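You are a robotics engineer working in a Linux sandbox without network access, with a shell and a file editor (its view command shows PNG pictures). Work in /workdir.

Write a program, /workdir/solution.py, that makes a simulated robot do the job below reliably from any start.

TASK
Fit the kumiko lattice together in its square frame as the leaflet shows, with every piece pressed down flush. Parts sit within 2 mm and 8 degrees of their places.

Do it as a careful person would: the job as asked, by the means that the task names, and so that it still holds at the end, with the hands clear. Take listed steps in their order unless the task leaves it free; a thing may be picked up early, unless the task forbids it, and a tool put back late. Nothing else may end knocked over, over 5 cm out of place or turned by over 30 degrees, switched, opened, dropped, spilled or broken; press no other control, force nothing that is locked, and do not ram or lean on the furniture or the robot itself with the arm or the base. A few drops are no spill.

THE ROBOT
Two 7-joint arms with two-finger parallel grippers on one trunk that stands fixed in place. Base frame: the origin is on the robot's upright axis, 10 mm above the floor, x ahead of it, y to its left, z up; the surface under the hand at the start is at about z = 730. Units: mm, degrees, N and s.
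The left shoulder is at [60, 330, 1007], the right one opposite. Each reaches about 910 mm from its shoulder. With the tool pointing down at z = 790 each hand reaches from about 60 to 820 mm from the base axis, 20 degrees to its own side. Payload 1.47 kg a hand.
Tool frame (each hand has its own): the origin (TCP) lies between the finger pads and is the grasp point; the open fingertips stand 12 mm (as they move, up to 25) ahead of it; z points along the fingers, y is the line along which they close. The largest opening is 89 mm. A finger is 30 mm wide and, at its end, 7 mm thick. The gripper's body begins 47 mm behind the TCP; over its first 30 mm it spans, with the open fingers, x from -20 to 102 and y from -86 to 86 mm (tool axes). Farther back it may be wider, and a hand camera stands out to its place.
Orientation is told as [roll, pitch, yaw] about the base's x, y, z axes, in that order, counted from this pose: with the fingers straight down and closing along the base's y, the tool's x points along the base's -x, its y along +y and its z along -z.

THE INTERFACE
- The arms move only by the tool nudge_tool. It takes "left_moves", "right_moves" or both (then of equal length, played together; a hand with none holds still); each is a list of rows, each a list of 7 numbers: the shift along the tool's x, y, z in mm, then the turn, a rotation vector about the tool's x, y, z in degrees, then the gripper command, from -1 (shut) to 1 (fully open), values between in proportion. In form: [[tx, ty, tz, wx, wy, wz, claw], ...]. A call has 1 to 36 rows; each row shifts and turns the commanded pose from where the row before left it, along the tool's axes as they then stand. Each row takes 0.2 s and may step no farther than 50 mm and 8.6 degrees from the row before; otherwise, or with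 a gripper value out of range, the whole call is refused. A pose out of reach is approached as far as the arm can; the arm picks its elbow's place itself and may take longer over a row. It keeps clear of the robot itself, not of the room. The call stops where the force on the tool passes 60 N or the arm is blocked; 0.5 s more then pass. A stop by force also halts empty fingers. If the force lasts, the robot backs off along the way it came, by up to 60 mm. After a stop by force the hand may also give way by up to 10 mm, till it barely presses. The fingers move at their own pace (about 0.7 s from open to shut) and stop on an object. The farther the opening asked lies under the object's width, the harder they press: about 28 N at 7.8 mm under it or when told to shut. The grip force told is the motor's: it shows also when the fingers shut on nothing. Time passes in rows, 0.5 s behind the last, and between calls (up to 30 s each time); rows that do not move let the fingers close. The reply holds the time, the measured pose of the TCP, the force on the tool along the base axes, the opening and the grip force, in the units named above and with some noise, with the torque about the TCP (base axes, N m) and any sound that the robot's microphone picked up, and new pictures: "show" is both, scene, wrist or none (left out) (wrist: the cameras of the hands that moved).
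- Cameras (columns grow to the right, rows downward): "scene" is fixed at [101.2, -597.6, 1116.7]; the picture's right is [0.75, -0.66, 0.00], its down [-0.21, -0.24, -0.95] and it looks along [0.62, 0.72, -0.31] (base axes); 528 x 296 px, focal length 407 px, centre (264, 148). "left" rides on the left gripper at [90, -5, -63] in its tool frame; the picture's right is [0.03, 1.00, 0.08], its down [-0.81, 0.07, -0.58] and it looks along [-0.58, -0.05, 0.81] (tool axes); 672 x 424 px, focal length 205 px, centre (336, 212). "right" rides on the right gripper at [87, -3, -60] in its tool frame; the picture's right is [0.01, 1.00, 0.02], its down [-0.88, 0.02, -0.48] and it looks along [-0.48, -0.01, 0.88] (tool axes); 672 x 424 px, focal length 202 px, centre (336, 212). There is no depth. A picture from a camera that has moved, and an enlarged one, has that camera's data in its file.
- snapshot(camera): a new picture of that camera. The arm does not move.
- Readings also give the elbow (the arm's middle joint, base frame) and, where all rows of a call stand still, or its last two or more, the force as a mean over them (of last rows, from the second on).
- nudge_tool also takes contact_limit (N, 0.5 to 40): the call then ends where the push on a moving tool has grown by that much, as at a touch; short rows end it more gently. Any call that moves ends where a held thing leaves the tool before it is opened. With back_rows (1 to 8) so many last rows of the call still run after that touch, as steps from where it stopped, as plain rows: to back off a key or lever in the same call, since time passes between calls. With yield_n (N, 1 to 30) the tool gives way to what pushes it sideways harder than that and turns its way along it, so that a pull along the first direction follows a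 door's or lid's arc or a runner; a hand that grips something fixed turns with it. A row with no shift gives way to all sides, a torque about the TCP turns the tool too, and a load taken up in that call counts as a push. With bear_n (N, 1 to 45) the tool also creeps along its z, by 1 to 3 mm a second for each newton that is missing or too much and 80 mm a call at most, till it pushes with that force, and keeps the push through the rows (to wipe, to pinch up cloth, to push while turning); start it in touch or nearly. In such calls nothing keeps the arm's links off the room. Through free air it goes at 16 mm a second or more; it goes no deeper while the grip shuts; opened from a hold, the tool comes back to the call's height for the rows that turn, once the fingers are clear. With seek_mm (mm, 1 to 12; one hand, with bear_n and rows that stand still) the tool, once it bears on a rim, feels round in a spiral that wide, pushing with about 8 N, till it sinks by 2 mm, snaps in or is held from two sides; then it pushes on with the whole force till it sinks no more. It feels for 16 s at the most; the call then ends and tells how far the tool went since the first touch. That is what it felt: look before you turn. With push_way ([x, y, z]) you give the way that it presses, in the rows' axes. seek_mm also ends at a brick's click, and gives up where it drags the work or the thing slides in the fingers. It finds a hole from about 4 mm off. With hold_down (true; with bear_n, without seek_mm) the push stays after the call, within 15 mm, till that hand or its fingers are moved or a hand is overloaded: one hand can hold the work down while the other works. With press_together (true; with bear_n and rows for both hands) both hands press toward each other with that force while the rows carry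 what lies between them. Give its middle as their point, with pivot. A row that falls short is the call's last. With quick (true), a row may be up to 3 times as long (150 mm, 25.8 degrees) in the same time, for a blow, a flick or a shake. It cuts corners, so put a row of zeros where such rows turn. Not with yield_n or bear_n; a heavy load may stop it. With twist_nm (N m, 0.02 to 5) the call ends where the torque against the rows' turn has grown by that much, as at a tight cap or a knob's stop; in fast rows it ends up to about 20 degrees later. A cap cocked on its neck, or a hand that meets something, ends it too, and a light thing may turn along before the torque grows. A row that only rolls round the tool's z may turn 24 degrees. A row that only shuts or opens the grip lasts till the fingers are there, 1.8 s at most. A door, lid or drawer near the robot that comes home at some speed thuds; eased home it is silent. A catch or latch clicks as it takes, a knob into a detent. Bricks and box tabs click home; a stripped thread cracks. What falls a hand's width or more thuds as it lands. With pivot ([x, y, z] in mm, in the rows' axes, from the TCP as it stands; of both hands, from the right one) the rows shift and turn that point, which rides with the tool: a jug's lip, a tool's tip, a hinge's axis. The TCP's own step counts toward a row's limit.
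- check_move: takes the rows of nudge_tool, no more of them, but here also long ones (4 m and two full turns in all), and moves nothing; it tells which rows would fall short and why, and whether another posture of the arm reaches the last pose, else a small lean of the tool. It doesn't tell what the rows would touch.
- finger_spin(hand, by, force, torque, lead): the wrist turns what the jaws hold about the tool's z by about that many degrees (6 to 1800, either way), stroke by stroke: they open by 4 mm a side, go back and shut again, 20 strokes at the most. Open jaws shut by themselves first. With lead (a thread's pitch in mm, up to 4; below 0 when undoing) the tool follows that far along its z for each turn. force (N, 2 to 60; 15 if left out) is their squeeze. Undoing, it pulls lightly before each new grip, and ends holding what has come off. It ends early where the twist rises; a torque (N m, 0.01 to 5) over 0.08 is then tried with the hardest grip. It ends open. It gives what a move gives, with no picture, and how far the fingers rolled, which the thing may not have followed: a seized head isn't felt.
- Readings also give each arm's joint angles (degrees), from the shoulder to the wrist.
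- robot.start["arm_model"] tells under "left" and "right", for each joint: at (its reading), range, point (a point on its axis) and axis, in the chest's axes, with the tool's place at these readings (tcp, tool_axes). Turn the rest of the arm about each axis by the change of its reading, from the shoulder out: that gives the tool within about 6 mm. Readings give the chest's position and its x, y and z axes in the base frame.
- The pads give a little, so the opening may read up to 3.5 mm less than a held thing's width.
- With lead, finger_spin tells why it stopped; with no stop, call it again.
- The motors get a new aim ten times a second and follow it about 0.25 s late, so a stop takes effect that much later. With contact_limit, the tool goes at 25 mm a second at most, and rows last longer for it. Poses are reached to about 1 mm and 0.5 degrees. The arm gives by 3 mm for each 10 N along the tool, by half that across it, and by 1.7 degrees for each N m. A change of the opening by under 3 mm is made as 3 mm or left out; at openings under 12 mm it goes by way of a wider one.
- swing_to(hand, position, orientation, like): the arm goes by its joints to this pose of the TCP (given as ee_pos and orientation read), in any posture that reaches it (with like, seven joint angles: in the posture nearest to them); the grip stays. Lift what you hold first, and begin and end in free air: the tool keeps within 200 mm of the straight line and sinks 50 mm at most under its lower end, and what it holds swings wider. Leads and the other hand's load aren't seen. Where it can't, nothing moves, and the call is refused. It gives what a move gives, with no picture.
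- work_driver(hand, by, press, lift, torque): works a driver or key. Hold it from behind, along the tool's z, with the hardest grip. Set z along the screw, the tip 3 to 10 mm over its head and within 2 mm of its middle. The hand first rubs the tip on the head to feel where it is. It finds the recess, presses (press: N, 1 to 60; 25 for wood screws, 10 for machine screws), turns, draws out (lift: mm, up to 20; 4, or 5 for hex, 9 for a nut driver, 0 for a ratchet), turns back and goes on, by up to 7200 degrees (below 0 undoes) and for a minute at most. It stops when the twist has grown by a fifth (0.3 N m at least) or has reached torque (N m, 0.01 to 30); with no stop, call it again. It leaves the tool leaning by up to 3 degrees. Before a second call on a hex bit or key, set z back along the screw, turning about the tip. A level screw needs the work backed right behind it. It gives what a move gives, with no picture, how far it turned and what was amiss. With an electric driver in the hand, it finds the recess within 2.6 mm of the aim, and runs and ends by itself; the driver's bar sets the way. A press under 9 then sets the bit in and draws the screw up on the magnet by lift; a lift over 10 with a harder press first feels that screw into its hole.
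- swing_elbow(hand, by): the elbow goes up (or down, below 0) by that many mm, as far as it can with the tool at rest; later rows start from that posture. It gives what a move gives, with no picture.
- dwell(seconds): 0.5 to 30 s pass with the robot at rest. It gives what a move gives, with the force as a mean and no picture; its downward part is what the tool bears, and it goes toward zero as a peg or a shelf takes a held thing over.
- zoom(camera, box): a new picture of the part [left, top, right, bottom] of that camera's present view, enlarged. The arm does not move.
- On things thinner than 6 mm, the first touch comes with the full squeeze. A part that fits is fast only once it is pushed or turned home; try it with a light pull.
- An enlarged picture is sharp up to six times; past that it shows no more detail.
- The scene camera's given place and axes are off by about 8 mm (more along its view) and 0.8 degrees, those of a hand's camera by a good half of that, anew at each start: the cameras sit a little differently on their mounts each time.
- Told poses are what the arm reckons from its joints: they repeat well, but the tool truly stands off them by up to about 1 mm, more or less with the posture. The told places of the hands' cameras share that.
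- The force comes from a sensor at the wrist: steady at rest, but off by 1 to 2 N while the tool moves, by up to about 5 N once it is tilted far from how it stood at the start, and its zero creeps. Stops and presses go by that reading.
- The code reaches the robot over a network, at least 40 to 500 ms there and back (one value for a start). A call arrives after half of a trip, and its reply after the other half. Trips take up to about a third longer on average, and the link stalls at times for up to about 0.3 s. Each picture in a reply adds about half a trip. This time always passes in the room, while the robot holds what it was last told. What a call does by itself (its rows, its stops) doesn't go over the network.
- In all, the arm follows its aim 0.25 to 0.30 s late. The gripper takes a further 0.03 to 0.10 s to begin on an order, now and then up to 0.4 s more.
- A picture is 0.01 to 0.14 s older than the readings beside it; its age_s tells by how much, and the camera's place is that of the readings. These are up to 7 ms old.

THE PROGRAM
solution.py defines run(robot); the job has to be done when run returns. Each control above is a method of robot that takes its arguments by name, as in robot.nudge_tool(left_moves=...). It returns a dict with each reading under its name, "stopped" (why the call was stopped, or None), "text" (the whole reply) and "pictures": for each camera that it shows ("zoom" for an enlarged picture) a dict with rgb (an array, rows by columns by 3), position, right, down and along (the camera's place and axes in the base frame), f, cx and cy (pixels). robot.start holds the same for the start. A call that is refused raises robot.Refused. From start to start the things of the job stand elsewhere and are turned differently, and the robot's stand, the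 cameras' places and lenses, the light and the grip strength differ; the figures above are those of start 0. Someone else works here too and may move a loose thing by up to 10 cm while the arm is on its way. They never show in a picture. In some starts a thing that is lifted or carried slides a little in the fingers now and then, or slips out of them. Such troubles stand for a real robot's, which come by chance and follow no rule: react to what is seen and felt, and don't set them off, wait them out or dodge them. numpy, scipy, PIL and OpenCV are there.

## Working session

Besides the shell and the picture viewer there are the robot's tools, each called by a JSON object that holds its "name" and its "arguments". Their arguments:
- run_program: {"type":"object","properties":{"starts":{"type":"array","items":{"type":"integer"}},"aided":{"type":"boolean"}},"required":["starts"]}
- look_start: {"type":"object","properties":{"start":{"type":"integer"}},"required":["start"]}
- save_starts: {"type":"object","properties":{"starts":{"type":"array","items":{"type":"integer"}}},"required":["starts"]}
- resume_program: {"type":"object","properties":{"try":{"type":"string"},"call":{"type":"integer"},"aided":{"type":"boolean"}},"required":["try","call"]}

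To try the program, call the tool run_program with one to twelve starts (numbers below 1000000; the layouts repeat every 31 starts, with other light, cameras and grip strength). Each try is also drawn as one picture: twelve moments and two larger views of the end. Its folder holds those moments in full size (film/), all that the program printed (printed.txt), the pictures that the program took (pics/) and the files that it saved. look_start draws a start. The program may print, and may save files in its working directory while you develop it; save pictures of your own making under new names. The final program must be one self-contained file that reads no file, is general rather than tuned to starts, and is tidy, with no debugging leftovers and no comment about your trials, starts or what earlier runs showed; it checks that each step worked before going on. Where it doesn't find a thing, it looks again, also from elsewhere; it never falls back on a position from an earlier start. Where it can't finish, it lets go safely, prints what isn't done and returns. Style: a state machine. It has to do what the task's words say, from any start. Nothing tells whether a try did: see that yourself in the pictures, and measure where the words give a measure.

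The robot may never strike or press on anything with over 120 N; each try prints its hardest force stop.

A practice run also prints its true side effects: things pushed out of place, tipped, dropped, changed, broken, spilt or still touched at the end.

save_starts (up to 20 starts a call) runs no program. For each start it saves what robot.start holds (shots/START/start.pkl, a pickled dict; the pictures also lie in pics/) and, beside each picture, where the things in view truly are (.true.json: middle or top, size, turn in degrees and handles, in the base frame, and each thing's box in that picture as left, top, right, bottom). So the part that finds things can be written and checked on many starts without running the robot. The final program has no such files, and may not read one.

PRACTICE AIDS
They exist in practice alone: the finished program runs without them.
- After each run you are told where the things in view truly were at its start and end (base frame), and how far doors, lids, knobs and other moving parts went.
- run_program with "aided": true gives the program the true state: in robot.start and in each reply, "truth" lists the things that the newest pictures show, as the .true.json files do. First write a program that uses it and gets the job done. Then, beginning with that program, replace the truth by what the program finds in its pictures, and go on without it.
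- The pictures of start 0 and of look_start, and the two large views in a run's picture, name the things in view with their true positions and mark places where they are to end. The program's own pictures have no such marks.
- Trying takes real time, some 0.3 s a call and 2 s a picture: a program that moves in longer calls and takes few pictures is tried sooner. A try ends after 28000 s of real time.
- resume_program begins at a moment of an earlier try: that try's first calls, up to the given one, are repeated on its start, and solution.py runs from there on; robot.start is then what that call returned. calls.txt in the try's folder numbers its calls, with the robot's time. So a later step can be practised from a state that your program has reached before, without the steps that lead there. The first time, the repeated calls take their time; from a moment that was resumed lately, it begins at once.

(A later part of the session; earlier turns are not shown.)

{"name": "run_program", "arguments": {"starts": [322,323,324,325,326,327,328,329,330,331,332,333]}}

```text
start 322: the program ran to its end; ended at 1249 s after 610 calls; force stops 0; side effects: none; picture: runs/040_start322/film.png
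truly, at the start (base frame, mm): lattice frame middle [707.0, -41.0, 757.0], turned -5.0 degrees; long bar middle [705.0, 122.0, 751.0], turned -173.0 degrees; long bar middle [675.0, 146.0, 751.0], turned 11.0 degrees; long bar middle [660.0, 187.0, 751.0], turned 3.0 degrees; long bar middle [661.0, 225.0, 751.0], turned 5.0 degrees; cross piece middle [748.0, -193.0, 751.0], turned -9.0 degrees; cross piece middle [770.0, -258.0, 751.0], turned 172.0 degrees; cross piece middle [758.0, -337.0, 751.0], turned -30.0 degrees; cross piece middle [879.0, -330.0, 751.0], turned -51.0 degrees; cross piece middle [653.0, -201.0, 751.0], turned 5.0 degrees; cross piece middle [636.0, -247.0, 751.0], turned -180.0 degrees; cross piece middle [673.0, -278.0, 751.0], turned -174.0 degrees; cross piece middle [665.0, -324.0, 751.0], turned 5.0 degrees; green diamond middle [462.0, 161.0, 742.0], turned 2.0 degrees; green diamond middle [659.0, -385.0, 751.0], turned 116.0 degrees; green diamond middle [699.0, 286.0, 751.0], turned 139.0 degrees
truly, at the end (base frame, mm): lattice frame middle [708.0, -40.0, 757.0], turned -5.0 degrees; long bar middle [743.0, -43.0, 763.0], turned -95.0 degrees; long bar middle [672.0, -37.0, 763.0], turned -95.0 degrees; long bar middle [705.0, -76.0, 763.0], turned -5.0 degrees; long bar middle [711.0, -6.0, 763.0], turned -5.0 degrees; cross piece middle [643.0, 36.0, 763.0], turned -49.0 degrees; cross piece middle [772.0, -116.0, 763.0], turned 130.0 degrees; cross piece middle [784.0, 24.0, 763.0], turned 40.0 degrees; cross piece middle [631.0, -105.0, 763.0], turned -140.0 degrees; cross piece middle [783.0, 24.0, 763.0], turned -50.0 degrees; cross piece middle [772.0, -116.0, 763.0], turned -140.0 degrees; cross piece middle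 [643.0, 36.0, 763.0], turned -141.0 degrees; cross piece middle [631.0, -105.0, 763.0], turned -50.0 degrees; green diamond middle [778.0, -46.0, 763.0], turned -5.0 degrees; green diamond middle [637.0, -35.0, 763.0], turned 85.0 degrees; green diamond middle [713.0, 30.0, 763.0], turned 85.0 degrees
Setback in relay: the piece slipped out of the fingers
The lattice is complete.

start 323: the program ran to its end; ended at 1011 s after 529 calls; force stops 0; side effects: none; picture: runs/040_start323/film.png
truly, at the start (base frame, mm): lattice frame middle [709.0, -43.0, 754.0], turned -89.0 degrees; long bar middle [693.0, 86.0, 749.0], turned 1.0 degrees; long bar middle [705.0, 143.0, 749.0], turned -4.0 degrees; long bar middle [709.0, 165.0, 749.0], turned -5.0 degrees; long bar middle [726.0, 201.0, 749.0], turned 1.0 degrees; cross piece middle [744.0, -204.0, 749.0], turned -142.0 degrees; cross piece middle [766.0, -258.0, 749.0], turned 179.0 degrees; cross piece middle [735.0, -309.0, 749.0], turned -170.0 degrees; cross piece middle [786.0, -329.0, 749.0], turned 18.0 degrees; cross piece middle [640.0, -220.0, 749.0], turned -18.0 degrees; cross piece middle [631.0, -269.0, 749.0], turned 128.0 degrees; cross piece middle [610.0, -301.0, 749.0], turned -28.0 degrees; cross piece middle [607.0, -343.0, 749.0], turned -24.0 degrees; green diamond middle [555.0, 148.0, 749.0], turned -78.0 degrees; green diamond middle [678.0, 278.0, 749.0], turned -93.0 degrees; green diamond middle [635.0, -404.0, 749.0], turned -113.0 degrees
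truly, at the end (base frame, mm): lattice frame middle [710.0, -42.0, 754.0], turned -88.0 degrees; long bar middle [741.0, -42.0, 759.0], turned 92.0 degrees; long bar middle [679.0, -43.0, 759.0], turned -88.0 degrees; long bar middle [711.0, -73.0, 759.0], turned 2.0 degrees; long bar middle [709.0, -11.0, 759.0], turned 2.0 degrees; cross piece middle [771.0, 21.0, 759.0], turned -133.0 degrees; cross piece middle [774.0, -102.0, 759.0], turned 137.0 degrees; cross piece middle [646.0, 18.0, 759.0], turned 137.0 degrees; cross piece middle [649.0, -106.0, 759.0], turned 46.0 degrees; cross piece middle [771.0, 21.0, 759.0], turned -44.0 degrees; cross piece middle [649.0, -106.0, 759.0], turned -44.0 degrees; cross piece middle [646.0, 18.0, 759.0], turned 47.0 degrees; cross piece middle [774.0, -103.0, 759.0], turned 46.0 degrees; green diamond middle [648.0, -44.0, 759.0], turned 1.0 degrees; green diamond middle [708.0, 20.0, 759.0], turned -88.0 degrees; green diamond middle [772.0, -41.0, 759.0], turned 1.0 degrees
Setback in let_in: the piece slipped out of the fingers
The lattice is complete.

start 324: the program ran to its end; ended at 1116 s after 586 calls; force stops 0; side effects: none; picture: runs/040_start324/film.png
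truly, at the start (base frame, mm): lattice frame middle [705.0, -108.0, 759.0], turned -93.0 degrees; long bar middle [692.0, 28.0, 754.0], turned -9.0 degrees; long bar middle [715.0, 93.0, 754.0], turned -11.0 degrees; long bar middle [728.0, 127.0, 754.0], turned -180.0 degrees; long bar middle [729.0, 182.0, 754.0], turned 165.0 degrees; cross piece middle [729.0, -275.0, 754.0], turned 123.0 degrees; cross piece middle [678.0, -336.0, 754.0], turned 105.0 degrees; cross piece middle [810.0, -412.0, 754.0], turned 126.0 degrees; cross piece middle [766.0, -454.0, 754.0], turned 63.0 degrees; cross piece middle [632.0, -239.0, 754.0], turned 179.0 degrees; cross piece middle [629.0, -299.0, 754.0], turned -173.0 degrees; cross piece middle [614.0, -342.0, 754.0], turned -176.0 degrees; cross piece middle [606.0, -385.0, 754.0], turned 180.0 degrees; green diamond middle [575.0, 252.0, 754.0], turned 12.0 degrees; green diamond middle [695.0, 232.0, 754.0], turned -127.0 degrees; green diamond middle [628.0, -442.0, 754.0], turned 163.0 degrees
truly, at the end (base frame, mm): lattice frame middle [705.0, -108.0, 759.0], turned -93.0 degrees; long bar middle [737.0, -110.0, 764.0], turned 87.0 degrees; long bar middle [674.0, -106.0, 764.0], turned -93.0 degrees; long bar middle [707.0, -77.0, 764.0], turned 177.0 degrees; long bar middle [703.0, -139.0, 764.0], turned -3.0 degrees; cross piece middle [771.0, -50.0, 764.0], turned -139.0 degrees; cross piece middle [647.0, -42.0, 764.0], turned 131.0 degrees; cross piece middle [639.0, -166.0, 764.0], turned -139.0 degrees; cross piece middle [764.0, -174.0, 764.0], turned -48.0 degrees; cross piece middle [771.0, -50.0, 764.0], turned 132.0 degrees; cross piece middle [764.0, -174.0, 764.0], turned -138.0 degrees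; cross piece middle [647.0, -42.0, 764.0], turned -137.0 degrees; cross piece middle [639.0, -167.0, 764.0], turned 132.0 degrees; green diamond middle [643.0, -105.0, 764.0], turned -92.0 degrees; green diamond middle [701.0, -170.0, 764.0], turned 177.0 degrees; green diamond middle [767.0, -111.0, 764.0], turned -94.0 degrees
Setback in carry: the piece slipped out of the fingers
The lattice is complete.

start 325: the program ran to its end; ended at 988 s after 537 calls; force stops 0; side effects: none; picture: runs/040_start325/film.png
truly, at the start (base frame, mm): lattice frame middle [685.0, -45.0, 760.0], turned -87.0 degrees; long bar middle [669.0, 93.0, 755.0], turned 3.0 degrees; long bar middle [671.0, 137.0, 755.0], turned 1.0 degrees; long bar middle [661.0, 171.0, 755.0], turned 174.0 degrees; long bar middle [686.0, 205.0, 755.0], turned -2.0 degrees; cross piece middle [723.0, -193.0, 755.0], turned -3.0 degrees; cross piece middle [761.0, -260.0, 755.0], turned 170.0 degrees; cross piece middle [781.0, -374.0, 755.0], turned 123.0 degrees; cross piece middle [761.0, -308.0, 755.0], turned -168.0 degrees; cross piece middle [605.0, -211.0, 755.0], turned 158.0 degrees; cross piece middle [615.0, -248.0, 755.0], turned 13.0 degrees; cross piece middle [599.0, -286.0, 755.0], turned 28.0 degrees; cross piece middle [600.0, -324.0, 755.0], turned 33.0 degrees; green diamond middle [463.0, 98.0, 746.0], turned -12.0 degrees; green diamond middle [643.0, 255.0, 755.0], turned 167.0 degrees; green diamond middle [718.0, 264.0, 755.0], turned 75.0 degrees
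truly, at the end (base frame, mm): lattice frame middle [685.0, -45.0, 760.0], turned -87.0 degrees; long bar middle [717.0, -44.0, 766.0], turned 93.0 degrees; long bar middle [654.0, -46.0, 766.0], turned -87.0 degrees; long bar middle [684.0, -14.0, 766.0], turned -177.0 degrees; long bar middle [687.0, -77.0, 766.0], turned 3.0 degrees; cross piece middle [746.0, 21.0, 766.0], turned 47.0 degrees; cross piece middle [752.0, -105.0, 766.0], turned 137.0 degrees; cross piece middle [619.0, 15.0, 766.0], turned 137.0 degrees; cross piece middle [625.0, -110.0, 766.0], turned -133.0 degrees; cross piece middle [746.0, 21.0, 766.0], turned 138.0 degrees; cross piece middle [625.0, -110.0, 766.0], turned -42.0 degrees; cross piece middle [620.0, 15.0, 766.0], turned 47.0 degrees; cross piece middle [751.0, -105.0, 766.0], turned 48.0 degrees; green diamond middle [748.0, -42.0, 766.0], turned 2.0 degrees; green diamond middle [623.0, -48.0, 766.0], turned -177.0 degrees; green diamond middle [682.0, 18.0, 766.0], turned -178.0 degrees
Setback in approach: the piece is not where it was
The lattice is complete.

start 326: the program ran to its end; ended at 1084 s after 525 calls; force stops 0; side effects: none; picture: runs/040_start326/film.png
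truly, at the start (base frame, mm): lattice frame middle [674.0, -71.0, 768.0], turned -94.0 degrees; long bar middle [683.0, 76.0, 762.0], turned -4.0 degrees; long bar middle [679.0, 111.0, 762.0], turned -3.0 degrees; long bar middle [688.0, 151.0, 762.0], turned -4.0 degrees; long bar middle [701.0, 195.0, 762.0], turned -10.0 degrees; cross piece middle [735.0, -218.0, 762.0], turned 3.0 degrees; cross piece middle [733.0, -258.0, 762.0], turned -12.0 degrees; cross piece middle [728.0, -289.0, 762.0], turned 161.0 degrees; cross piece middle [788.0, -367.0, 762.0], turned 110.0 degrees; cross piece middle [606.0, -214.0, 762.0], turned 177.0 degrees; cross piece middle [616.0, -243.0, 762.0], turned -167.0 degrees; cross piece middle [593.0, -313.0, 762.0], turned -9.0 degrees; cross piece middle [604.0, -346.0, 762.0], turned 162.0 degrees; green diamond middle [538.0, 158.0, 762.0], turned 7.0 degrees; green diamond middle [627.0, 296.0, 760.0], turned -36.0 degrees; green diamond middle [726.0, 247.0, 762.0], turned -134.0 degrees
truly, at the end (base frame, mm): lattice frame middle [674.0, -70.0, 768.0], turned -94.0 degrees; long bar middle [638.0, -68.0, 774.0], turned -94.0 degrees; long bar middle [710.0, -72.0, 774.0], turned 86.0 degrees; long bar middle [677.0, -35.0, 774.0], turned -4.0 degrees; long bar middle [672.0, -106.0, 774.0], turned -4.0 degrees; cross piece middle [599.0, -138.0, 774.0], turned 42.0 degrees; cross piece middle [607.0, 6.0, 774.0], turned -49.0 degrees; cross piece middle [742.0, -146.0, 774.0], turned 131.0 degrees; cross piece middle [750.0, -3.0, 774.0], turned -138.0 degrees; cross piece middle [750.0, -2.0, 774.0], turned 131.0 degrees; cross piece middle [742.0, -146.0, 774.0], turned -138.0 degrees; cross piece middle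 [599.0, -138.0, 774.0], turned -49.0 degrees; cross piece middle [607.0, 6.0, 774.0], turned -138.0 degrees; green diamond middle [746.0, -75.0, 774.0], turned -4.0 degrees; green diamond middle [602.0, -66.0, 774.0], turned -93.0 degrees; green diamond middle [679.0, 2.0, 774.0], turned 177.0 degrees
The lattice is complete.

start 327: the program ran to its end; ended at 1209 s after 537 calls; force stops 0; side effects: none; picture: runs/040_start327/film.png
truly, at the start (base frame, mm): lattice frame middle [673.0, -39.0, 769.0], turned -93.0 degrees; long bar middle [702.0, 110.0, 763.0], turned -6.0 degrees; long bar middle [699.0, 137.0, 763.0], turned -7.0 degrees; long bar middle [710.0, 183.0, 763.0], turned -11.0 degrees; long bar middle [700.0, 228.0, 763.0], turned 170.0 degrees; cross piece middle [704.0, -190.0, 763.0], turned 7.0 degrees; cross piece middle [702.0, -237.0, 763.0], turned -11.0 degrees; cross piece middle [700.0, -271.0, 763.0], turned -26.0 degrees; cross piece middle [722.0, -348.0, 763.0], turned 55.0 degrees; cross piece middle [582.0, -188.0, 763.0], turned 134.0 degrees; cross piece middle [582.0, -234.0, 763.0], turned -2.0 degrees; cross piece middle [599.0, -266.0, 763.0], turned -10.0 degrees; cross piece middle [590.0, -310.0, 763.0], turned 0.0 degrees; green diamond middle [543.0, 138.0, 763.0], turned -149.0 degrees; green diamond middle [664.0, 333.0, 760.0], turned -6.0 degrees; green diamond middle [724.0, 282.0, 763.0], turned 45.0 degrees
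truly, at the end (base frame, mm): lattice frame middle [673.0, -38.0, 769.0], turned -93.0 degrees; long bar middle [640.0, -36.0, 774.0], turned -93.0 degrees; long bar middle [706.0, -40.0, 774.0], turned -93.0 degrees; long bar middle [675.0, -5.0, 774.0], turned -3.0 degrees; long bar middle [671.0, -72.0, 774.0], turned 177.0 degrees; cross piece middle [735.0, -108.0, 774.0], turned -48.0 degrees; cross piece middle [603.0, -101.0, 774.0], turned 42.0 degrees; cross piece middle [610.0, 31.0, 774.0], turned -48.0 degrees; cross piece middle [743.0, 25.0, 774.0], turned 42.0 degrees; cross piece middle [743.0, 25.0, 774.0], turned 132.0 degrees; cross piece middle [603.0, -101.0, 774.0], turned -48.0 degrees; cross piece middle [610.0, 31.0, 774.0], turned 41.0 degrees; cross piece middle [735.0, -108.0, 774.0], turned 43.0 degrees; green diamond middle [739.0, -42.0, 774.0], turned 177.0 degrees; green diamond middle [677.0, 27.0, 774.0], turned 87.0 degrees; green diamond middle [606.0, -35.0, 774.0], turned 87.0 degrees
The lattice is complete.

start 328: the program ran to its end; ended at 1074 s after 522 calls; force stops 0; side effects: none; picture: runs/040_start328/film.png
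truly, at the start (base frame, mm): lattice frame middle [681.0, -32.0, 766.0], turned -84.0 degrees; long bar middle [670.0, 125.0, 761.0], turned -7.0 degrees; long bar middle [691.0, 165.0, 761.0], turned 2.0 degrees; long bar middle [667.0, 196.0, 761.0], turned 3.0 degrees; long bar middle [669.0, 228.0, 761.0], turned 5.0 degrees; cross piece middle [799.0, -171.0, 761.0], turned -21.0 degrees; cross piece middle [776.0, -229.0, 761.0], turned 7.0 degrees; cross piece middle [767.0, -352.0, 761.0], turned -109.0 degrees; cross piece middle [768.0, -298.0, 761.0], turned -162.0 degrees; cross piece middle [636.0, -189.0, 761.0], turned 15.0 degrees; cross piece middle [635.0, -222.0, 761.0], turned 13.0 degrees; cross piece middle [667.0, -251.0, 761.0], turned -162.0 degrees; cross piece middle [638.0, -301.0, 761.0], turned 6.0 degrees; green diamond middle [446.0, 75.0, 752.0], turned 21.0 degrees; green diamond middle [613.0, 292.0, 761.0], turned -72.0 degrees; green diamond middle [696.0, 288.0, 761.0], turned 29.0 degrees
truly, at the end (base frame, mm): lattice frame middle [681.0, -32.0, 766.0], turned -84.0 degrees; long bar middle [714.0, -29.0, 772.0], turned -84.0 degrees; long bar middle [649.0, -35.0, 772.0], turned -84.0 degrees; long bar middle [685.0, -65.0, 772.0], turned 6.0 degrees; long bar middle [678.0, 0.0, 772.0], turned 6.0 degrees; cross piece middle [623.0, -104.0, 772.0], turned 50.0 degrees; cross piece middle [739.0, 40.0, 772.0], turned 52.0 degrees; cross piece middle [753.0, -90.0, 772.0], turned 141.0 degrees; cross piece middle [609.0, 27.0, 772.0], turned 141.0 degrees; cross piece middle [609.0, 27.0, 772.0], turned 51.0 degrees; cross piece middle [623.0, -104.0, 772.0], turned -39.0 degrees; cross piece middle [753.0, -90.0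, 772.0], turned -130.0 degrees; cross piece middle [739.0, 40.0, 772.0], turned 140.0 degrees; green diamond middle [616.0, -39.0, 772.0], turned 6.0 degrees; green diamond middle [674.0, 33.0, 772.0], turned -85.0 degrees; green diamond middle [747.0, -26.0, 772.0], turned 6.0 degrees
The lattice is complete.

start 329: the program ran to its end; ended at 1300 s after 618 calls; force stops 0; side effects: none; picture: runs/040_start329/film.png
truly, at the start (base frame, mm): lattice frame middle [673.0, -2.0, 757.0], turned -91.0 degrees; long bar middle [691.0, 146.0, 752.0], turned 2.0 degrees; long bar middle [680.0, 175.0, 752.0], turned 0.0 degrees; long bar middle [685.0, 187.0, 752.0], turned 179.0 degrees; long bar middle [668.0, 259.0, 752.0], turned 180.0 degrees; cross piece middle [719.0, -152.0, 752.0], turned -8.0 degrees; cross piece middle [728.0, -199.0, 752.0], turned -2.0 degrees; cross piece middle [715.0, -243.0, 752.0], turned -167.0 degrees; cross piece middle [635.0, -321.0, 752.0], turned 72.0 degrees; cross piece middle [605.0, -161.0, 752.0], turned 165.0 degrees; cross piece middle [630.0, -209.0, 752.0], turned 175.0 degrees; cross piece middle [600.0, -236.0, 752.0], turned 167.0 degrees; cross piece middle [600.0, -282.0, 752.0], turned -166.0 degrees; green diamond middle [502.0, 334.0, 749.0], turned -95.0 degrees; green diamond middle [636.0, 304.0, 752.0], turned 103.0 degrees; green diamond middle [739.0, 300.0, 752.0], turned 45.0 degrees
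truly, at the end (base frame, mm): lattice frame middle [673.0, -2.0, 757.0], turned -91.0 degrees; long bar middle [708.0, -3.0, 763.0], turned -91.0 degrees; long bar middle [639.0, -2.0, 763.0], turned -91.0 degrees; long bar middle [674.0, 32.0, 763.0], turned 179.0 degrees; long bar middle [673.0, -37.0, 763.0], turned 179.0 degrees; cross piece middle [604.0, -71.0, 763.0], turned 45.0 degrees; cross piece middle [606.0, 68.0, 763.0], turned -46.0 degrees; cross piece middle [741.0, -72.0, 763.0], turned 134.0 degrees; cross piece middle [743.0, 65.0, 763.0], turned 44.0 degrees; cross piece middle [743.0, 65.0, 763.0], turned 134.0 degrees; cross piece middle [606.0, 68.0, 763.0], turned -136.0 degrees; cross piece middle [604.0, -71.0, 763.0], turned 134.0 degrees; cross piece middle [741.0, -73.0, 763.0], turned -135.0 degrees; green diamond middle [604.0, -1.0, 763.0], turned 0.0 degrees; green diamond middle [743.0, -4.0, 763.0], turned -1.0 degrees; green diamond middle [674.0, 66.0, 763.0], turned -1.0 degrees
Setback in carry: the piece slipped out of the fingers
Setback in approach: the piece is not where it was
The lattice is complete.

start 330: the program ran to its end; ended at 1077 s after 543 calls; force stops 0; side effects: none; picture: runs/040_start330/film.png
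truly, at the start (base frame, mm): lattice frame middle [699.0, -47.0, 766.0], turned -100.0 degrees; long bar middle [700.0, 92.0, 761.0], turned -6.0 degrees; long bar middle [720.0, 120.0, 761.0], turned -3.0 degrees; long bar middle [696.0, 166.0, 761.0], turned 162.0 degrees; long bar middle [711.0, 237.0, 761.0], turned 171.0 degrees; cross piece middle [742.0, -214.0, 761.0], turned 163.0 degrees; cross piece middle [723.0, -250.0, 761.0], turned 175.0 degrees; cross piece middle [720.0, -321.0, 761.0], turned -166.0 degrees; cross piece middle [708.0, -353.0, 761.0], turned 2.0 degrees; cross piece middle [612.0, -186.0, 761.0], turned -177.0 degrees; cross piece middle [598.0, -263.0, 761.0], turned 177.0 degrees; cross piece middle [585.0, -297.0, 761.0], turned 161.0 degrees; cross piece middle [589.0, -338.0, 761.0], turned -178.0 degrees; green diamond middle [511.0, 69.0, 757.0], turned 132.0 degrees; green diamond middle [643.0, 279.0, 761.0], turned -143.0 degrees; green diamond middle [771.0, 279.0, 761.0], turned -36.0 degrees
truly, at the end (base frame, mm): lattice frame middle [699.0, -46.0, 766.0], turned -100.0 degrees; long bar middle [731.0, -52.0, 772.0], turned 80.0 degrees; long bar middle [667.0, -41.0, 772.0], turned -100.0 degrees; long bar middle [705.0, -14.0, 772.0], turned 170.0 degrees; long bar middle [693.0, -78.0, 772.0], turned 170.0 degrees; cross piece middle [751.0, -121.0, 772.0], turned 125.0 degrees; cross piece middle [773.0, 6.0, 772.0], turned -145.0 degrees; cross piece middle [646.0, 28.0, 772.0], turned 125.0 degrees; cross piece middle [624.0, -100.0, 772.0], turned 35.0 degrees; cross piece middle [773.0, 6.0, 772.0], turned 125.0 degrees; cross piece middle [646.0, 28.0, 772.0], turned -145.0 degrees; cross piece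 middle [624.0, -100.0, 772.0], turned -55.0 degrees; cross piece middle [751.0, -121.0, 772.0], turned -145.0 degrees; green diamond middle [635.0, -35.0, 772.0], turned 80.0 degrees; green diamond middle [710.0, 18.0, 772.0], turned 170.0 degrees; green diamond middle [762.0, -58.0, 772.0], turned -100.0 degrees
Setback in approach: the piece is not where it was
The lattice is complete.

start 331: the program ran to its end; ended at 1072 s after 534 calls; force stops 0; side effects: none; picture: runs/040_start331/film.png
truly, at the start (base frame, mm): lattice frame middle [624.0, 33.0, 753.0], turned 82.0 degrees; long bar middle [719.0, 161.0, 748.0], turned -179.0 degrees; long bar middle [707.0, 217.0, 748.0], turned -7.0 degrees; long bar middle [722.0, 239.0, 748.0], turned -8.0 degrees; long bar middle [704.0, 292.0, 748.0], turned -20.0 degrees; cross piece middle [713.0, -134.0, 748.0], turned -25.0 degrees; cross piece middle [713.0, -197.0, 748.0], turned 28.0 degrees; cross piece middle [789.0, -225.0, 748.0], turned -97.0 degrees; cross piece middle [742.0, -253.0, 748.0], turned -45.0 degrees; cross piece middle [610.0, -99.0, 748.0], turned 2.0 degrees; cross piece middle [576.0, -159.0, 748.0], turned -166.0 degrees; cross piece middle [597.0, -199.0, 748.0], turned 177.0 degrees; cross piece middle [585.0, -225.0, 748.0], turned -177.0 degrees; green diamond middle [545.0, 238.0, 748.0], turned -15.0 degrees; green diamond middle [684.0, 393.0, 748.0], turned -112.0 degrees; green diamond middle [739.0, 345.0, 748.0], turned 166.0 degrees
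truly, at the end (base frame, mm): lattice frame middle [624.0, 33.0, 753.0], turned 82.0 degrees; long bar middle [655.0, 29.0, 758.0], turned -98.0 degrees; long bar middle [593.0, 37.0, 758.0], turned -98.0 degrees; long bar middle [629.0, 64.0, 758.0], turned -8.0 degrees; long bar middle [620.0, 2.0, 758.0], turned -8.0 degrees; cross piece middle [695.0, 85.0, 758.0], turned 37.0 degrees; cross piece middle [572.0, 104.0, 758.0], turned -53.0 degrees; cross piece middle [554.0, -20.0, 758.0], turned -143.0 degrees; cross piece middle [677.0, -37.0, 758.0], turned -54.0 degrees; cross piece middle [554.0, -20.0, 758.0], turned -53.0 degrees; cross piece middle [695.0, 85.0, 758.0], turned 126.0 degrees; cross piece middle [572.0, 104.0, 758.0], turned -143.0 degrees; cross piece middle [677.0, -37.0, 758.0], turned -143.0 degrees; green diamond middle [686.0, 24.0, 758.0], turned 82.0 degrees; green diamond middle [563.0, 42.0, 758.0], turned -9.0 degrees; green diamond middle [633.0, 95.0, 758.0], turned 82.0 degrees
The lattice is complete.

start 332: the program ran to its end; ended at 1118 s after 551 calls; force stops 0; side effects: none; picture: runs/040_start332/film.png
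truly, at the start (base frame, mm): lattice frame middle [687.0, 13.0, 767.0], turned -100.0 degrees; long bar middle [691.0, 168.0, 762.0], turned -10.0 degrees; long bar middle [715.0, 203.0, 762.0], turned -1.0 degrees; long bar middle [703.0, 250.0, 762.0], turned 3.0 degrees; long bar middle [713.0, 284.0, 762.0], turned -171.0 degrees; cross piece middle [747.0, -149.0, 762.0], turned 12.0 degrees; cross piece middle [727.0, -182.0, 762.0], turned 10.0 degrees; cross piece middle [777.0, -317.0, 762.0], turned 124.0 degrees; cross piece middle [821.0, -244.0, 762.0], turned -48.0 degrees; cross piece middle [617.0, -153.0, 762.0], turned -12.0 degrees; cross piece middle [600.0, -174.0, 762.0], turned -11.0 degrees; cross piece middle [623.0, -229.0, 762.0], turned -164.0 degrees; cross piece middle [619.0, -264.0, 762.0], turned 39.0 degrees; green diamond middle [508.0, 254.0, 754.0], turned 81.0 degrees; green diamond middle [672.0, 336.0, 762.0], turned -121.0 degrees; green diamond middle [771.0, 341.0, 762.0], turned -28.0 degrees
truly, at the end (base frame, mm): lattice frame middle [688.0, 13.0, 767.0], turned -99.0 degrees; long bar middle [657.0, 19.0, 772.0], turned 80.0 degrees; long bar middle [719.0, 8.0, 772.0], turned -99.0 degrees; long bar middle [683.0, -18.0, 772.0], turned -9.0 degrees; long bar middle [693.0, 44.0, 772.0], turned 171.0 degrees; cross piece middle [739.0, -58.0, 772.0], turned -54.0 degrees; cross piece middle [636.0, 86.0, 772.0], turned -55.0 degrees; cross piece middle [760.0, 65.0, 772.0], turned -144.0 degrees; cross piece middle [616.0, -39.0, 772.0], turned 36.0 degrees; cross piece middle [616.0, -39.0, 772.0], turned 125.0 degrees; cross piece middle [636.0, 85.0, 772.0], turned 35.0 degrees; cross piece middle [739.0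, -58.0, 772.0], turned -145.0 degrees; cross piece middle [760.0, 65.0, 772.0], turned 125.0 degrees; green diamond middle [750.0, 3.0, 772.0], turned 81.0 degrees; green diamond middle [626.0, 24.0, 772.0], turned -99.0 degrees; green diamond middle [698.0, 75.0, 772.0], turned 80.0 degrees
Setback in approach: the piece is not where it was
The lattice is complete.

start 333: the program ran to its end; ended at 1061 s after 509 calls; force stops 0; side effects: none; picture: runs/040_start333/film.png
truly, at the start (base frame, mm): lattice frame middle [639.0, -4.0, 759.0], turned 92.0 degrees; long bar middle [716.0, 147.0, 753.0], turned -3.0 degrees; long bar middle [731.0, 189.0, 753.0], turned -4.0 degrees; long bar middle [732.0, 229.0, 753.0], turned 4.0 degrees; long bar middle [725.0, 272.0, 753.0], turned -2.0 degrees; cross piece middle [748.0, -150.0, 753.0], turned -11.0 degrees; cross piece middle [768.0, -183.0, 753.0], turned 4.0 degrees; cross piece middle [742.0, -258.0, 753.0], turned 168.0 degrees; cross piece middle [788.0, -286.0, 753.0], turned 20.0 degrees; cross piece middle [634.0, -154.0, 753.0], turned 8.0 degrees; cross piece middle [617.0, -196.0, 753.0], turned -2.0 degrees; cross piece middle [638.0, -229.0, 753.0], turned -161.0 degrees; cross piece middle [634.0, -284.0, 753.0], turned 47.0 degrees; green diamond middle [432.0, 142.0, 745.0], turned 156.0 degrees; green diamond middle [667.0, 323.0, 753.0], turned -4.0 degrees; green diamond middle [761.0, 332.0, 753.0], turned -130.0 degrees
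truly, at the end (base frame, mm): lattice frame middle [640.0, -4.0, 759.0], turned 92.0 degrees; long bar middle [604.0, -5.0, 765.0], turned -88.0 degrees; long bar middle [676.0, -3.0, 765.0], turned 92.0 degrees; long bar middle [639.0, 32.0, 765.0], turned 2.0 degrees; long bar middle [641.0, -40.0, 765.0], turned 2.0 degrees; cross piece middle [566.0, 65.0, 765.0], turned -44.0 degrees; cross piece middle [571.0, -78.0, 765.0], turned 47.0 degrees; cross piece middle [709.0, 69.0, 765.0], turned -133.0 degrees; cross piece middle [713.0, -73.0, 765.0], turned -43.0 degrees; cross piece middle [571.0, -77.0, 765.0], turned -44.0 degrees; cross piece middle [708.0, 69.0, 765.0], turned -44.0 degrees; cross piece middle [713.0, -73.0, 765.0], turned -133.0 degrees; cross piece middle [566.0, 65.0, 765.0], turned 46.0 degrees; green diamond middle [711.0, -2.0, 765.0], turned -178.0 degrees; green diamond middle [568.0, -6.0, 765.0], turned 2.0 degrees; green diamond middle [638.0, 67.0, 765.0], turned -89.0 degrees
The lattice is complete.
```

```bash
cd /workdir; python3 tools/ev.py 040 | cut -c1-330; grep -c "NOTE halt" runs/040*/log.txt | tr '\n' ' '; python3 tools/rec.py 040 | cut -c1-260 | head -50
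```

```text
322 [610] 1248s F12 v0.55 p-1.0..0.8 i0.59/1.8 found17 {266 TROUBLE the piece slipped out of the fingers} found9 found9 {317 NOTE stray cross 90 [ 728. -148.  776.] tilt 2 r 0.76} {317 NOTE stray cross 180 [618. 277. 765.] tilt 57 r 0.14} hand_over@326 set_down@337 found10 rev0.97 => The lattice is complete.
323 [529] 1011s F12 v0.41 p-1.4..0.9 i0.61/1.5 found17 {97 TROUBLE the piece slipped out of the fingers} found16 rev0.81 => The lattice is complete.
324 [586] 1116s F12 v0.52 p-1.3..0.6 i0.73/1.8 found17 set_down@155 {383 TROUBLE the piece slipped out of the fingers} found6 set_down@466 set_down@529 rev1.00 => The lattice is complete.
325 [537] 988s F12 v0.02 p-0.9..0.9 i0.67/1.3 found17 slid-12@66 {484 TROUBLE the piece is not where it was} found1 rev0.93 => The lattice is complete.
326 [525] 1084s F12 v0.48 p-1.4..1.0 i0.63/1.6 found17 slid-6@65 w2.0@101 slid-2@160 set_down@272 rev0.99 => The lattice is complete.
327 [537] 1209s F14 v0.49 p-5.2..0.1 i0.58/1.5 found15 found17 w2.0@183 w2.0@330 rev0.98 => The lattice is complete.
328 [522] 1074s F12 v0.56 p-1.6..0.6 i0.66/1.9 found17 set_down@293 rev1.00 => The lattice is complete.
329 [618] 1300s F13 v0.00 p-1.2..0.8 i0.70/1.8 found17 {59 TROUBLE the piece slipped out of the fingers} found16 found16 {110 NOTE stray bar 0 [710.  84. 782.] tilt 1 r 0.81} {110 NOTE stray bar 180 [ 653. -269.  751.] tilt 8 r 0.03} shove@140 found16 w2.0@212 slid-3@239 slid3@383 {472 TROUBLE the piece is not where it was} foun
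330 [543] 1077s F12 v0.00 p-0.8..0.5 i0.68/1.7 found17 {415 TROUBLE the piece is not where it was} found4 rev0.97 => The lattice is complete.
331 [534] 1072s F12 v0.58 p-0.6..0.8 i0.76/2.1 found16 found17 rev0.98 => The lattice is complete.
332 [551] 1118s F13 v0.00 p-0.8..0.2 i0.68/1.5 {22 NOTE miss [-7.  -0.9 -2.4 -0.4  0.3  1. ]} found17 set_down@299 {453 TROUBLE the piece is not where it was} found3 rev0.93 => The lattice is complete.
333 [509] 1061s F13 v0.55 p-1.9..1.2 i0.64/1.5 found17 rev0.90 => The lattice is complete.
runs/040_start322/log.txt:0 runs/040_start323/log.txt:0 runs/040_start324/log.txt:0 runs/040_start325/log.txt:0 runs/040_start326/log.txt:0 runs/040_start327/log.txt:0 runs/040_start328/log.txt:0 runs/040_start329/log.txt:0 runs/040_start330/log.txt:0 runs/040_start331/log.txt:0 runs/040_start332/log.txt:0 runs/040_start333/log.txt:0 == 322
  {266 slipped out of} f9 f9 <cross 90 [ 728 -148 776] tilt 2 r 0.76> 317:Rl0d4m-25c4.3@728,-148,776 v.76 hand_over relay f10 360:Rl0d16m0c1.2@551,65,751 v.68 carry press
== 323
  {97 slipped out of} f16 press
== 324
  {383 slipped out of} f6 406:Rl10d14m7c2.9@626,-259,753 v.63 carry press
== 325
  {484 is not where i} f1 507:Rl0d11m0c5.2@651,-473,746 v.48 carry press
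== 326
== 327
== 328
== 329
  {59 slipped out of} f16 f16 <bar 0 [710 84 782] tilt 1 r 0.81> 110:Ll0d15m-63c2.5@710,84,782 v.82 carry press
  {472 is not where i} f5 495:Ll29d15m1c3.8@593,234,752 v.70 carry press
== 330
  {415 is not where i} f4 438:Rl0d11m0c3.1@478,137,752 v.73 carry press
== 331
== 332
  {453 is not where i} f3 476:Ll0d11m0c3.4@688,293,762 v.66 carry press
== 333
```

{"name": "run_program", "arguments": {"starts": [334,335,336,337,338,339,340,350]}}

```text
start 334: the program ran to its end; ended at 1093 s after 502 calls; force stops 0; side effects: none; picture: runs/041_start334/film.png
truly, at the start (base frame, mm): lattice frame middle [669.0, -170.0, 766.0], turned -101.0 degrees; long bar middle [694.0, -24.0, 760.0], turned -7.0 degrees; long bar middle [699.0, 13.0, 760.0], turned -7.0 degrees; long bar middle [688.0, 55.0, 760.0], turned -5.0 degrees; long bar middle [701.0, 79.0, 760.0], turned 173.0 degrees; cross piece middle [721.0, -337.0, 760.0], turned -25.0 degrees; cross piece middle [694.0, -367.0, 760.0], turned 134.0 degrees; cross piece middle [728.0, -538.0, 759.0], turned -99.0 degrees; cross piece middle [782.0, -430.0, 760.0], turned -108.0 degrees; cross piece middle [610.0, -304.0, 760.0], turned -2.0 degrees; cross piece middle [579.0, -345.0, 760.0], turned 1.0 degrees; cross piece middle [610.0, -374.0, 760.0], turned 6.0 degrees; cross piece middle [572.0, -405.0, 760.0], turned 154.0 degrees; green diamond middle [532.0, 193.0, 756.0], turned -67.0 degrees; green diamond middle [681.0, 131.0, 760.0], turned -95.0 degrees; green diamond middle [758.0, 169.0, 760.0], turned 123.0 degrees
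truly, at the end (base frame, mm): lattice frame middle [669.0, -170.0, 766.0], turned -101.0 degrees; long bar middle [635.0, -163.0, 772.0], turned 79.0 degrees; long bar middle [704.0, -177.0, 772.0], turned 79.0 degrees; long bar middle [676.0, -136.0, 772.0], turned -11.0 degrees; long bar middle [662.0, -204.0, 772.0], turned 169.0 degrees; cross piece middle [724.0, -252.0, 772.0], turned -56.0 degrees; cross piece middle [751.0, -114.0, 772.0], turned -146.0 degrees; cross piece middle [614.0, -87.0, 772.0], turned 124.0 degrees; cross piece middle [587.0, -225.0, 772.0], turned 34.0 degrees; cross piece middle [587.0, -224.0, 772.0], turned -56.0 degrees; cross piece middle [752.0, -114.0, 772.0], turned -56.0 degrees; cross piece middle [724.0, -252.0, 772.0], turned 34.0 degrees; cross piece middle [614.0, -88.0, 772.0], turned -147.0 degrees; green diamond middle [738.0, -183.0, 772.0], turned -101.0 degrees; green diamond middle [600.0, -156.0, 772.0], turned 168.0 degrees; green diamond middle [682.0, -101.0, 772.0], turned 79.0 degrees
The lattice is complete.

start 335: the program ran to its end; ended at 1333 s after 620 calls; force stops 0; side effects: none; picture: runs/041_start335/film.png
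truly, at the start (base frame, mm): lattice frame middle [644.0, 0.0, 768.0], turned -81.0 degrees; long bar middle [607.0, 164.0, 762.0], turned 8.0 degrees; long bar middle [620.0, 208.0, 762.0], turned 4.0 degrees; long bar middle [628.0, 253.0, 762.0], turned -171.0 degrees; long bar middle [616.0, 277.0, 762.0], turned 8.0 degrees; cross piece middle [681.0, -136.0, 762.0], turned 13.0 degrees; cross piece middle [684.0, -197.0, 762.0], turned 5.0 degrees; cross piece middle [725.0, -359.0, 762.0], turned 14.0 degrees; cross piece middle [765.0, -251.0, 762.0], turned 144.0 degrees; cross piece middle [572.0, -158.0, 762.0], turned -7.0 degrees; cross piece middle [579.0, -193.0, 762.0], turned 2.0 degrees; cross piece middle [602.0, -229.0, 762.0], turned -6.0 degrees; cross piece middle [583.0, -259.0, 762.0], turned -10.0 degrees; green diamond middle [408.0, 62.0, 753.0], turned -17.0 degrees; green diamond middle [545.0, 336.0, 762.0], turned 1.0 degrees; green diamond middle [657.0, 352.0, 762.0], turned -60.0 degrees
truly, at the end (base frame, mm): lattice frame middle [644.0, 0.0, 768.0], turned -81.0 degrees; long bar middle [678.0, 5.0, 773.0], turned -81.0 degrees; long bar middle [611.0, -5.0, 773.0], turned -81.0 degrees; long bar middle [639.0, 33.0, 773.0], turned -171.0 degrees; long bar middle [650.0, -34.0, 773.0], turned -171.0 degrees; cross piece middle [588.0, -77.0, 773.0], turned 53.0 degrees; cross piece middle [701.0, 77.0, 773.0], turned 54.0 degrees; cross piece middle [722.0, -57.0, 773.0], turned -36.0 degrees; cross piece middle [567.0, 57.0, 773.0], turned 143.0 degrees; cross piece middle [588.0, -77.0, 773.0], turned -36.0 degrees; cross piece middle [701.0, 77.0, 773.0], turned -36.0 degrees; cross piece middle [722.0, -57.0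, 773.0], turned 53.0 degrees; cross piece middle [567.0, 57.0, 773.0], turned 55.0 degrees; green diamond middle [711.0, 10.0, 773.0], turned -81.0 degrees; green diamond middle [577.0, -11.0, 773.0], turned 9.0 degrees; green diamond middle [634.0, 67.0, 773.0], turned 9.0 degrees
Setback in carry: the piece slipped out of the fingers
The lattice is complete.

start 336: the program ran to its end; ended at 1188 s after 595 calls; force stops 0; side effects: none; picture: runs/041_start336/film.png
truly, at the start (base frame, mm): lattice frame middle [687.0, 51.0, 764.0], turned -95.0 degrees; long bar middle [692.0, 201.0, 758.0], turned -14.0 degrees; long bar middle [702.0, 240.0, 758.0], turned 171.0 degrees; long bar middle [716.0, 300.0, 758.0], turned -2.0 degrees; long bar middle [725.0, 335.0, 758.0], turned -2.0 degrees; cross piece middle [712.0, -95.0, 758.0], turned 157.0 degrees; cross piece middle [762.0, -156.0, 758.0], turned -178.0 degrees; cross piece middle [804.0, -292.0, 758.0], turned 76.0 degrees; cross piece middle [716.0, -342.0, 757.0], turned -73.0 degrees; cross piece middle [633.0, -103.0, 758.0], turned 178.0 degrees; cross piece middle [618.0, -147.0, 758.0], turned 22.0 degrees; cross piece middle [603.0, -187.0, 758.0], turned 3.0 degrees; cross piece middle [600.0, -234.0, 758.0], turned -20.0 degrees; green diamond middle [531.0, 338.0, 755.0], turned -177.0 degrees; green diamond middle [758.0, 396.0, 758.0], turned -177.0 degrees; green diamond middle [761.0, -230.0, 758.0], turned 158.0 degrees
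truly, at the end (base frame, mm): lattice frame middle [687.0, 51.0, 764.0], turned -95.0 degrees; long bar middle [653.0, 54.0, 770.0], turned 85.0 degrees; long bar middle [721.0, 48.0, 770.0], turned 85.0 degrees; long bar middle [690.0, 84.0, 770.0], turned -5.0 degrees; long bar middle [684.0, 17.0, 770.0], turned -5.0 degrees; cross piece middle [749.0, -22.0, 770.0], turned 130.0 degrees; cross piece middle [626.0, 124.0, 770.0], turned -50.0 degrees; cross piece middle [614.0, -11.0, 770.0], turned 40.0 degrees; cross piece middle [760.0, 112.0, 770.0], turned 40.0 degrees; cross piece middle [760.0, 112.0, 770.0], turned 129.0 degrees; cross piece middle [626.0, 124.0, 770.0], turned 39.0 degrees; cross piece middle [614.0, -11.0, 770.0], turned 129.0 degrees; cross piece middle [749.0, -22.0, 770.0], turned 40.0 degrees; green diamond middle [619.0, 57.0, 770.0], turned 175.0 degrees; green diamond middle [755.0, 45.0, 770.0], turned 175.0 degrees; green diamond middle [693.0, 118.0, 770.0], turned 175.0 degrees
Setback in carry: the piece slipped out of the fingers
Setback in carry: the piece slipped out of the fingers
The lattice is complete.

start 337: the program ran to its end; ended at 948 s after 509 calls; force stops 0; side effects: none; picture: runs/041_start337/film.png
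truly, at the start (base frame, mm): lattice frame middle [690.0, -71.0, 772.0], turned -88.0 degrees; long bar middle [678.0, 83.0, 766.0], turned 10.0 degrees; long bar middle [694.0, 120.0, 766.0], turned 2.0 degrees; long bar middle [680.0, 148.0, 766.0], turned 1.0 degrees; long bar middle [666.0, 188.0, 766.0], turned -9.0 degrees; cross piece middle [774.0, -218.0, 766.0], turned -167.0 degrees; cross piece middle [746.0, -253.0, 766.0], turned -9.0 degrees; cross piece middle [750.0, -335.0, 766.0], turned -74.0 degrees; cross piece middle [827.0, -365.0, 766.0], turned 159.0 degrees; cross piece middle [658.0, -220.0, 766.0], turned -6.0 degrees; cross piece middle [648.0, -253.0, 766.0], turned 9.0 degrees; cross piece middle [660.0, -275.0, 766.0], turned 6.0 degrees; cross piece middle [657.0, -319.0, 766.0], turned 172.0 degrees; green diamond middle [445.0, 166.0, 758.0], turned -27.0 degrees; green diamond middle [645.0, 248.0, 766.0], turned -54.0 degrees; green diamond middle [739.0, 264.0, 766.0], turned -143.0 degrees
truly, at the end (base frame, mm): lattice frame middle [691.0, -71.0, 772.0], turned -88.0 degrees; long bar middle [724.0, -69.0, 777.0], turned 92.0 degrees; long bar middle [657.0, -72.0, 777.0], turned -88.0 degrees; long bar middle [690.0, -37.0, 777.0], turned 2.0 degrees; long bar middle [692.0, -104.0, 777.0], turned 2.0 degrees; cross piece middle [759.0, -135.0, 777.0], turned 137.0 degrees; cross piece middle [622.0, -6.0, 777.0], turned -44.0 degrees; cross piece middle [755.0, -1.0, 777.0], turned 47.0 degrees; cross piece middle [626.0, -139.0, 777.0], turned -133.0 degrees; cross piece middle [755.0, -2.0, 777.0], turned -43.0 degrees; cross piece middle [626.0, -139.0, 777.0], turned -43.0 degrees; cross piece middle [622.0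, -6.0, 777.0], turned 47.0 degrees; cross piece middle [759.0, -135.0, 777.0], turned -133.0 degrees; green diamond middle [758.0, -68.0, 777.0], turned 2.0 degrees; green diamond middle [623.0, -73.0, 777.0], turned 2.0 degrees; green diamond middle [688.0, -3.0, 777.0], turned -178.0 degrees
The lattice is complete.

start 338: the program ran to its end; ended at 969 s after 508 calls; force stops 0; side effects: none; picture: runs/041_start338/film.png
truly, at the start (base frame, mm): lattice frame middle [686.0, 6.0, 760.0], turned -97.0 degrees; long bar middle [657.0, 156.0, 754.0], turned -8.0 degrees; long bar middle [721.0, 185.0, 754.0], turned -5.0 degrees; long bar middle [712.0, 220.0, 754.0], turned -9.0 degrees; long bar middle [710.0, 264.0, 754.0], turned 4.0 degrees; cross piece middle [737.0, -158.0, 754.0], turned -25.0 degrees; cross piece middle [745.0, -199.0, 754.0], turned 11.0 degrees; cross piece middle [736.0, -273.0, 754.0], turned 64.0 degrees; cross piece middle [790.0, -305.0, 754.0], turned -1.0 degrees; cross piece middle [614.0, -146.0, 754.0], turned -18.0 degrees; cross piece middle [631.0, -179.0, 754.0], turned -5.0 degrees; cross piece middle [610.0, -204.0, 754.0], turned -10.0 degrees; cross piece middle [614.0, -261.0, 754.0], turned -163.0 degrees; green diamond middle [504.0, 262.0, 746.0], turned -132.0 degrees; green diamond middle [691.0, 374.0, 752.0], turned 26.0 degrees; green diamond middle [763.0, 326.0, 754.0], turned 130.0 degrees
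truly, at the end (base frame, mm): lattice frame middle [687.0, 6.0, 760.0], turned -97.0 degrees; long bar middle [652.0, 11.0, 766.0], turned 83.0 degrees; long bar middle [722.0, 2.0, 766.0], turned -97.0 degrees; long bar middle [682.0, -29.0, 766.0], turned -7.0 degrees; long bar middle [691.0, 41.0, 766.0], turned -7.0 degrees; cross piece middle [626.0, 84.0, 766.0], turned -53.0 degrees; cross piece middle [609.0, -54.0, 766.0], turned 38.0 degrees; cross piece middle [747.0, -72.0, 766.0], turned -52.0 degrees; cross piece middle [764.0, 67.0, 766.0], turned 38.0 degrees; cross piece middle [764.0, 67.0, 766.0], turned -53.0 degrees; cross piece middle [626.0, 84.0, 766.0], turned 38.0 degrees; cross piece middle [609.0, -54.0, 766.0], turned 128.0 degrees; cross piece middle [747.0, -72.0, 766.0], turned -141.0 degrees; green diamond middle [617.0, 15.0, 766.0], turned -7.0 degrees; green diamond middle [756.0, -3.0, 766.0], turned -7.0 degrees; green diamond middle [695.0, 75.0, 766.0], turned 83.0 degrees
The lattice is complete.

start 339: the program ran to its end; ended at 1026 s after 552 calls; force stops 0; side effects: none; picture: runs/041_start339/film.png
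truly, at the start (base frame, mm): lattice frame middle [694.0, 74.0, 757.0], turned -86.0 degrees; long bar middle [660.0, 221.0, 752.0], turned -5.0 degrees; long bar middle [657.0, 271.0, 752.0], turned 5.0 degrees; long bar middle [690.0, 298.0, 752.0], turned -167.0 degrees; long bar middle [651.0, 360.0, 752.0], turned -173.0 degrees; cross piece middle [757.0, -78.0, 752.0], turned -137.0 degrees; cross piece middle [745.0, -123.0, 752.0], turned -159.0 degrees; cross piece middle [850.0, -110.0, 752.0], turned -75.0 degrees; cross piece middle [753.0, -284.0, 752.0], turned 30.0 degrees; cross piece middle [643.0, -78.0, 752.0], turned 172.0 degrees; cross piece middle [669.0, -116.0, 752.0], turned -165.0 degrees; cross piece middle [655.0, -153.0, 752.0], turned -178.0 degrees; cross piece middle [643.0, -193.0, 752.0], turned -180.0 degrees; green diamond middle [441.0, 322.0, 743.0], turned -121.0 degrees; green diamond middle [613.0, 449.0, 751.0], turned -163.0 degrees; green diamond middle [705.0, 414.0, 752.0], turned -86.0 degrees
truly, at the end (base frame, mm): lattice frame middle [694.0, 74.0, 757.0], turned -86.0 degrees; long bar middle [728.0, 76.0, 763.0], turned -86.0 degrees; long bar middle [662.0, 71.0, 763.0], turned 94.0 degrees; long bar middle [692.0, 107.0, 763.0], turned -176.0 degrees; long bar middle [697.0, 41.0, 763.0], turned -176.0 degrees; cross piece middle [765.0, 13.0, 763.0], turned -40.0 degrees; cross piece middle [623.0, 134.0, 763.0], turned -41.0 degrees; cross piece middle [634.0, 3.0, 763.0], turned 50.0 degrees; cross piece middle [756.0, 144.0, 763.0], turned 49.0 degrees; cross piece middle [755.0, 144.0, 763.0], turned 140.0 degrees; cross piece middle [623.0, 134.0, 763.0], turned -130.0 degrees; cross piece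 middle [634.0, 2.0, 763.0], turned -41.0 degrees; cross piece middle [766.0, 13.0, 763.0], turned -131.0 degrees; green diamond middle [689.0, 140.0, 763.0], turned -176.0 degrees; green diamond middle [761.0, 79.0, 763.0], turned 94.0 degrees; green diamond middle [628.0, 69.0, 763.0], turned -85.0 degrees
The lattice is complete.

start 340: the program ran to its end; ended at 941 s after 503 calls; force stops 0; side effects: none; picture: runs/041_start340/film.png
truly, at the start (base frame, mm): lattice frame middle [581.0, -25.0, 771.0], turned 173.0 degrees; long bar middle [647.0, 110.0, 765.0], turned -9.0 degrees; long bar middle [649.0, 184.0, 765.0], turned -6.0 degrees; long bar middle [642.0, 216.0, 765.0], turned 170.0 degrees; long bar middle [649.0, 255.0, 765.0], turned 175.0 degrees; cross piece middle [672.0, -186.0, 765.0], turned 11.0 degrees; cross piece middle [693.0, -226.0, 765.0], turned 160.0 degrees; cross piece middle [587.0, -322.0, 765.0], turned -171.0 degrees; cross piece middle [732.0, -291.0, 765.0], turned 133.0 degrees; cross piece middle [575.0, -187.0, 765.0], turned 13.0 degrees; cross piece middle [560.0, -213.0, 765.0], turned 2.0 degrees; cross piece middle [553.0, -247.0, 765.0], turned -3.0 degrees; cross piece middle [552.0, -283.0, 765.0], turned -161.0 degrees; green diamond middle [338.0, 46.0, 756.0], turned 113.0 degrees; green diamond middle [594.0, 313.0, 765.0], turned 173.0 degrees; green diamond middle [685.0, 329.0, 765.0], turned 72.0 degrees
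truly, at the end (base frame, mm): lattice frame middle [581.0, -24.0, 771.0], turned 173.0 degrees; long bar middle [613.0, -28.0, 776.0], turned -97.0 degrees; long bar middle [548.0, -21.0, 776.0], turned -97.0 degrees; long bar middle [584.0, 9.0, 776.0], turned 173.0 degrees; long bar middle [577.0, -57.0, 776.0], turned 173.0 degrees; cross piece middle [508.0, -81.0, 776.0], turned 38.0 degrees; cross piece middle [523.0, 48.0, 776.0], turned 129.0 degrees; cross piece middle [654.0, 33.0, 776.0], turned -141.0 degrees; cross piece middle [639.0, -97.0, 776.0], turned 129.0 degrees; cross piece middle [523.0, 48.0, 776.0], turned 38.0 degrees; cross piece middle [508.0, -81.0, 776.0], turned -51.0 degrees; cross piece middle [638.0, -97.0, 776.0], turned 39.0 degrees; cross piece middle [654.0, 33.0, 776.0], turned -52.0 degrees; green diamond middle [646.0, -32.0, 776.0], turned 83.0 degrees; green diamond middle [515.0, -16.0, 776.0], turned 83.0 degrees; green diamond middle [588.0, 41.0, 776.0], turned 173.0 degrees
The lattice is complete.

start 350: the program ran to its end; ended at 1132 s after 520 calls; force stops 0; side effects: none; picture: runs/041_start350/film.png
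truly, at the start (base frame, mm): lattice frame middle [682.0, -31.0, 766.0], turned -88.0 degrees; long bar middle [679.0, 113.0, 760.0], turned 5.0 degrees; long bar middle [665.0, 158.0, 760.0], turned 1.0 degrees; long bar middle [684.0, 190.0, 760.0], turned -169.0 degrees; long bar middle [652.0, 225.0, 760.0], turned -169.0 degrees; cross piece middle [733.0, -172.0, 760.0], turned -177.0 degrees; cross piece middle [729.0, -241.0, 760.0], turned 60.0 degrees; cross piece middle [648.0, -381.0, 760.0], turned 5.0 degrees; cross piece middle [806.0, -308.0, 760.0], turned -39.0 degrees; cross piece middle [623.0, -172.0, 760.0], turned -174.0 degrees; cross piece middle [627.0, -230.0, 760.0], turned -177.0 degrees; cross piece middle [640.0, -260.0, 760.0], turned -176.0 degrees; cross piece middle [634.0, -288.0, 760.0], turned -179.0 degrees; green diamond middle [464.0, 59.0, 752.0], turned 33.0 degrees; green diamond middle [773.0, -358.0, 760.0], turned 69.0 degrees; green diamond middle [714.0, 278.0, 760.0], turned -7.0 degrees
truly, at the end (base frame, mm): lattice frame middle [683.0, -31.0, 766.0], turned -88.0 degrees; long bar middle [648.0, -32.0, 772.0], turned 92.0 degrees; long bar middle [717.0, -30.0, 772.0], turned 92.0 degrees; long bar middle [684.0, -66.0, 772.0], turned -178.0 degrees; long bar middle [681.0, 4.0, 772.0], turned -178.0 degrees; cross piece middle [611.0, 36.0, 772.0], turned 137.0 degrees; cross piece middle [754.0, -98.0, 772.0], turned -43.0 degrees; cross piece middle [749.0, 40.0, 772.0], turned 47.0 degrees; cross piece middle [616.0, -103.0, 772.0], turned 47.0 degrees; cross piece middle [616.0, -103.0, 772.0], turned 137.0 degrees; cross piece middle [750.0, 40.0, 772.0], turned 138.0 degrees; cross piece middle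 [754.0, -98.0, 772.0], turned -133.0 degrees; cross piece middle [611.0, 35.0, 772.0], turned -133.0 degrees; green diamond middle [752.0, -29.0, 772.0], turned 92.0 degrees; green diamond middle [681.0, 38.0, 772.0], turned 92.0 degrees; green diamond middle [613.0, -34.0, 772.0], turned 92.0 degrees
The lattice is complete.
```

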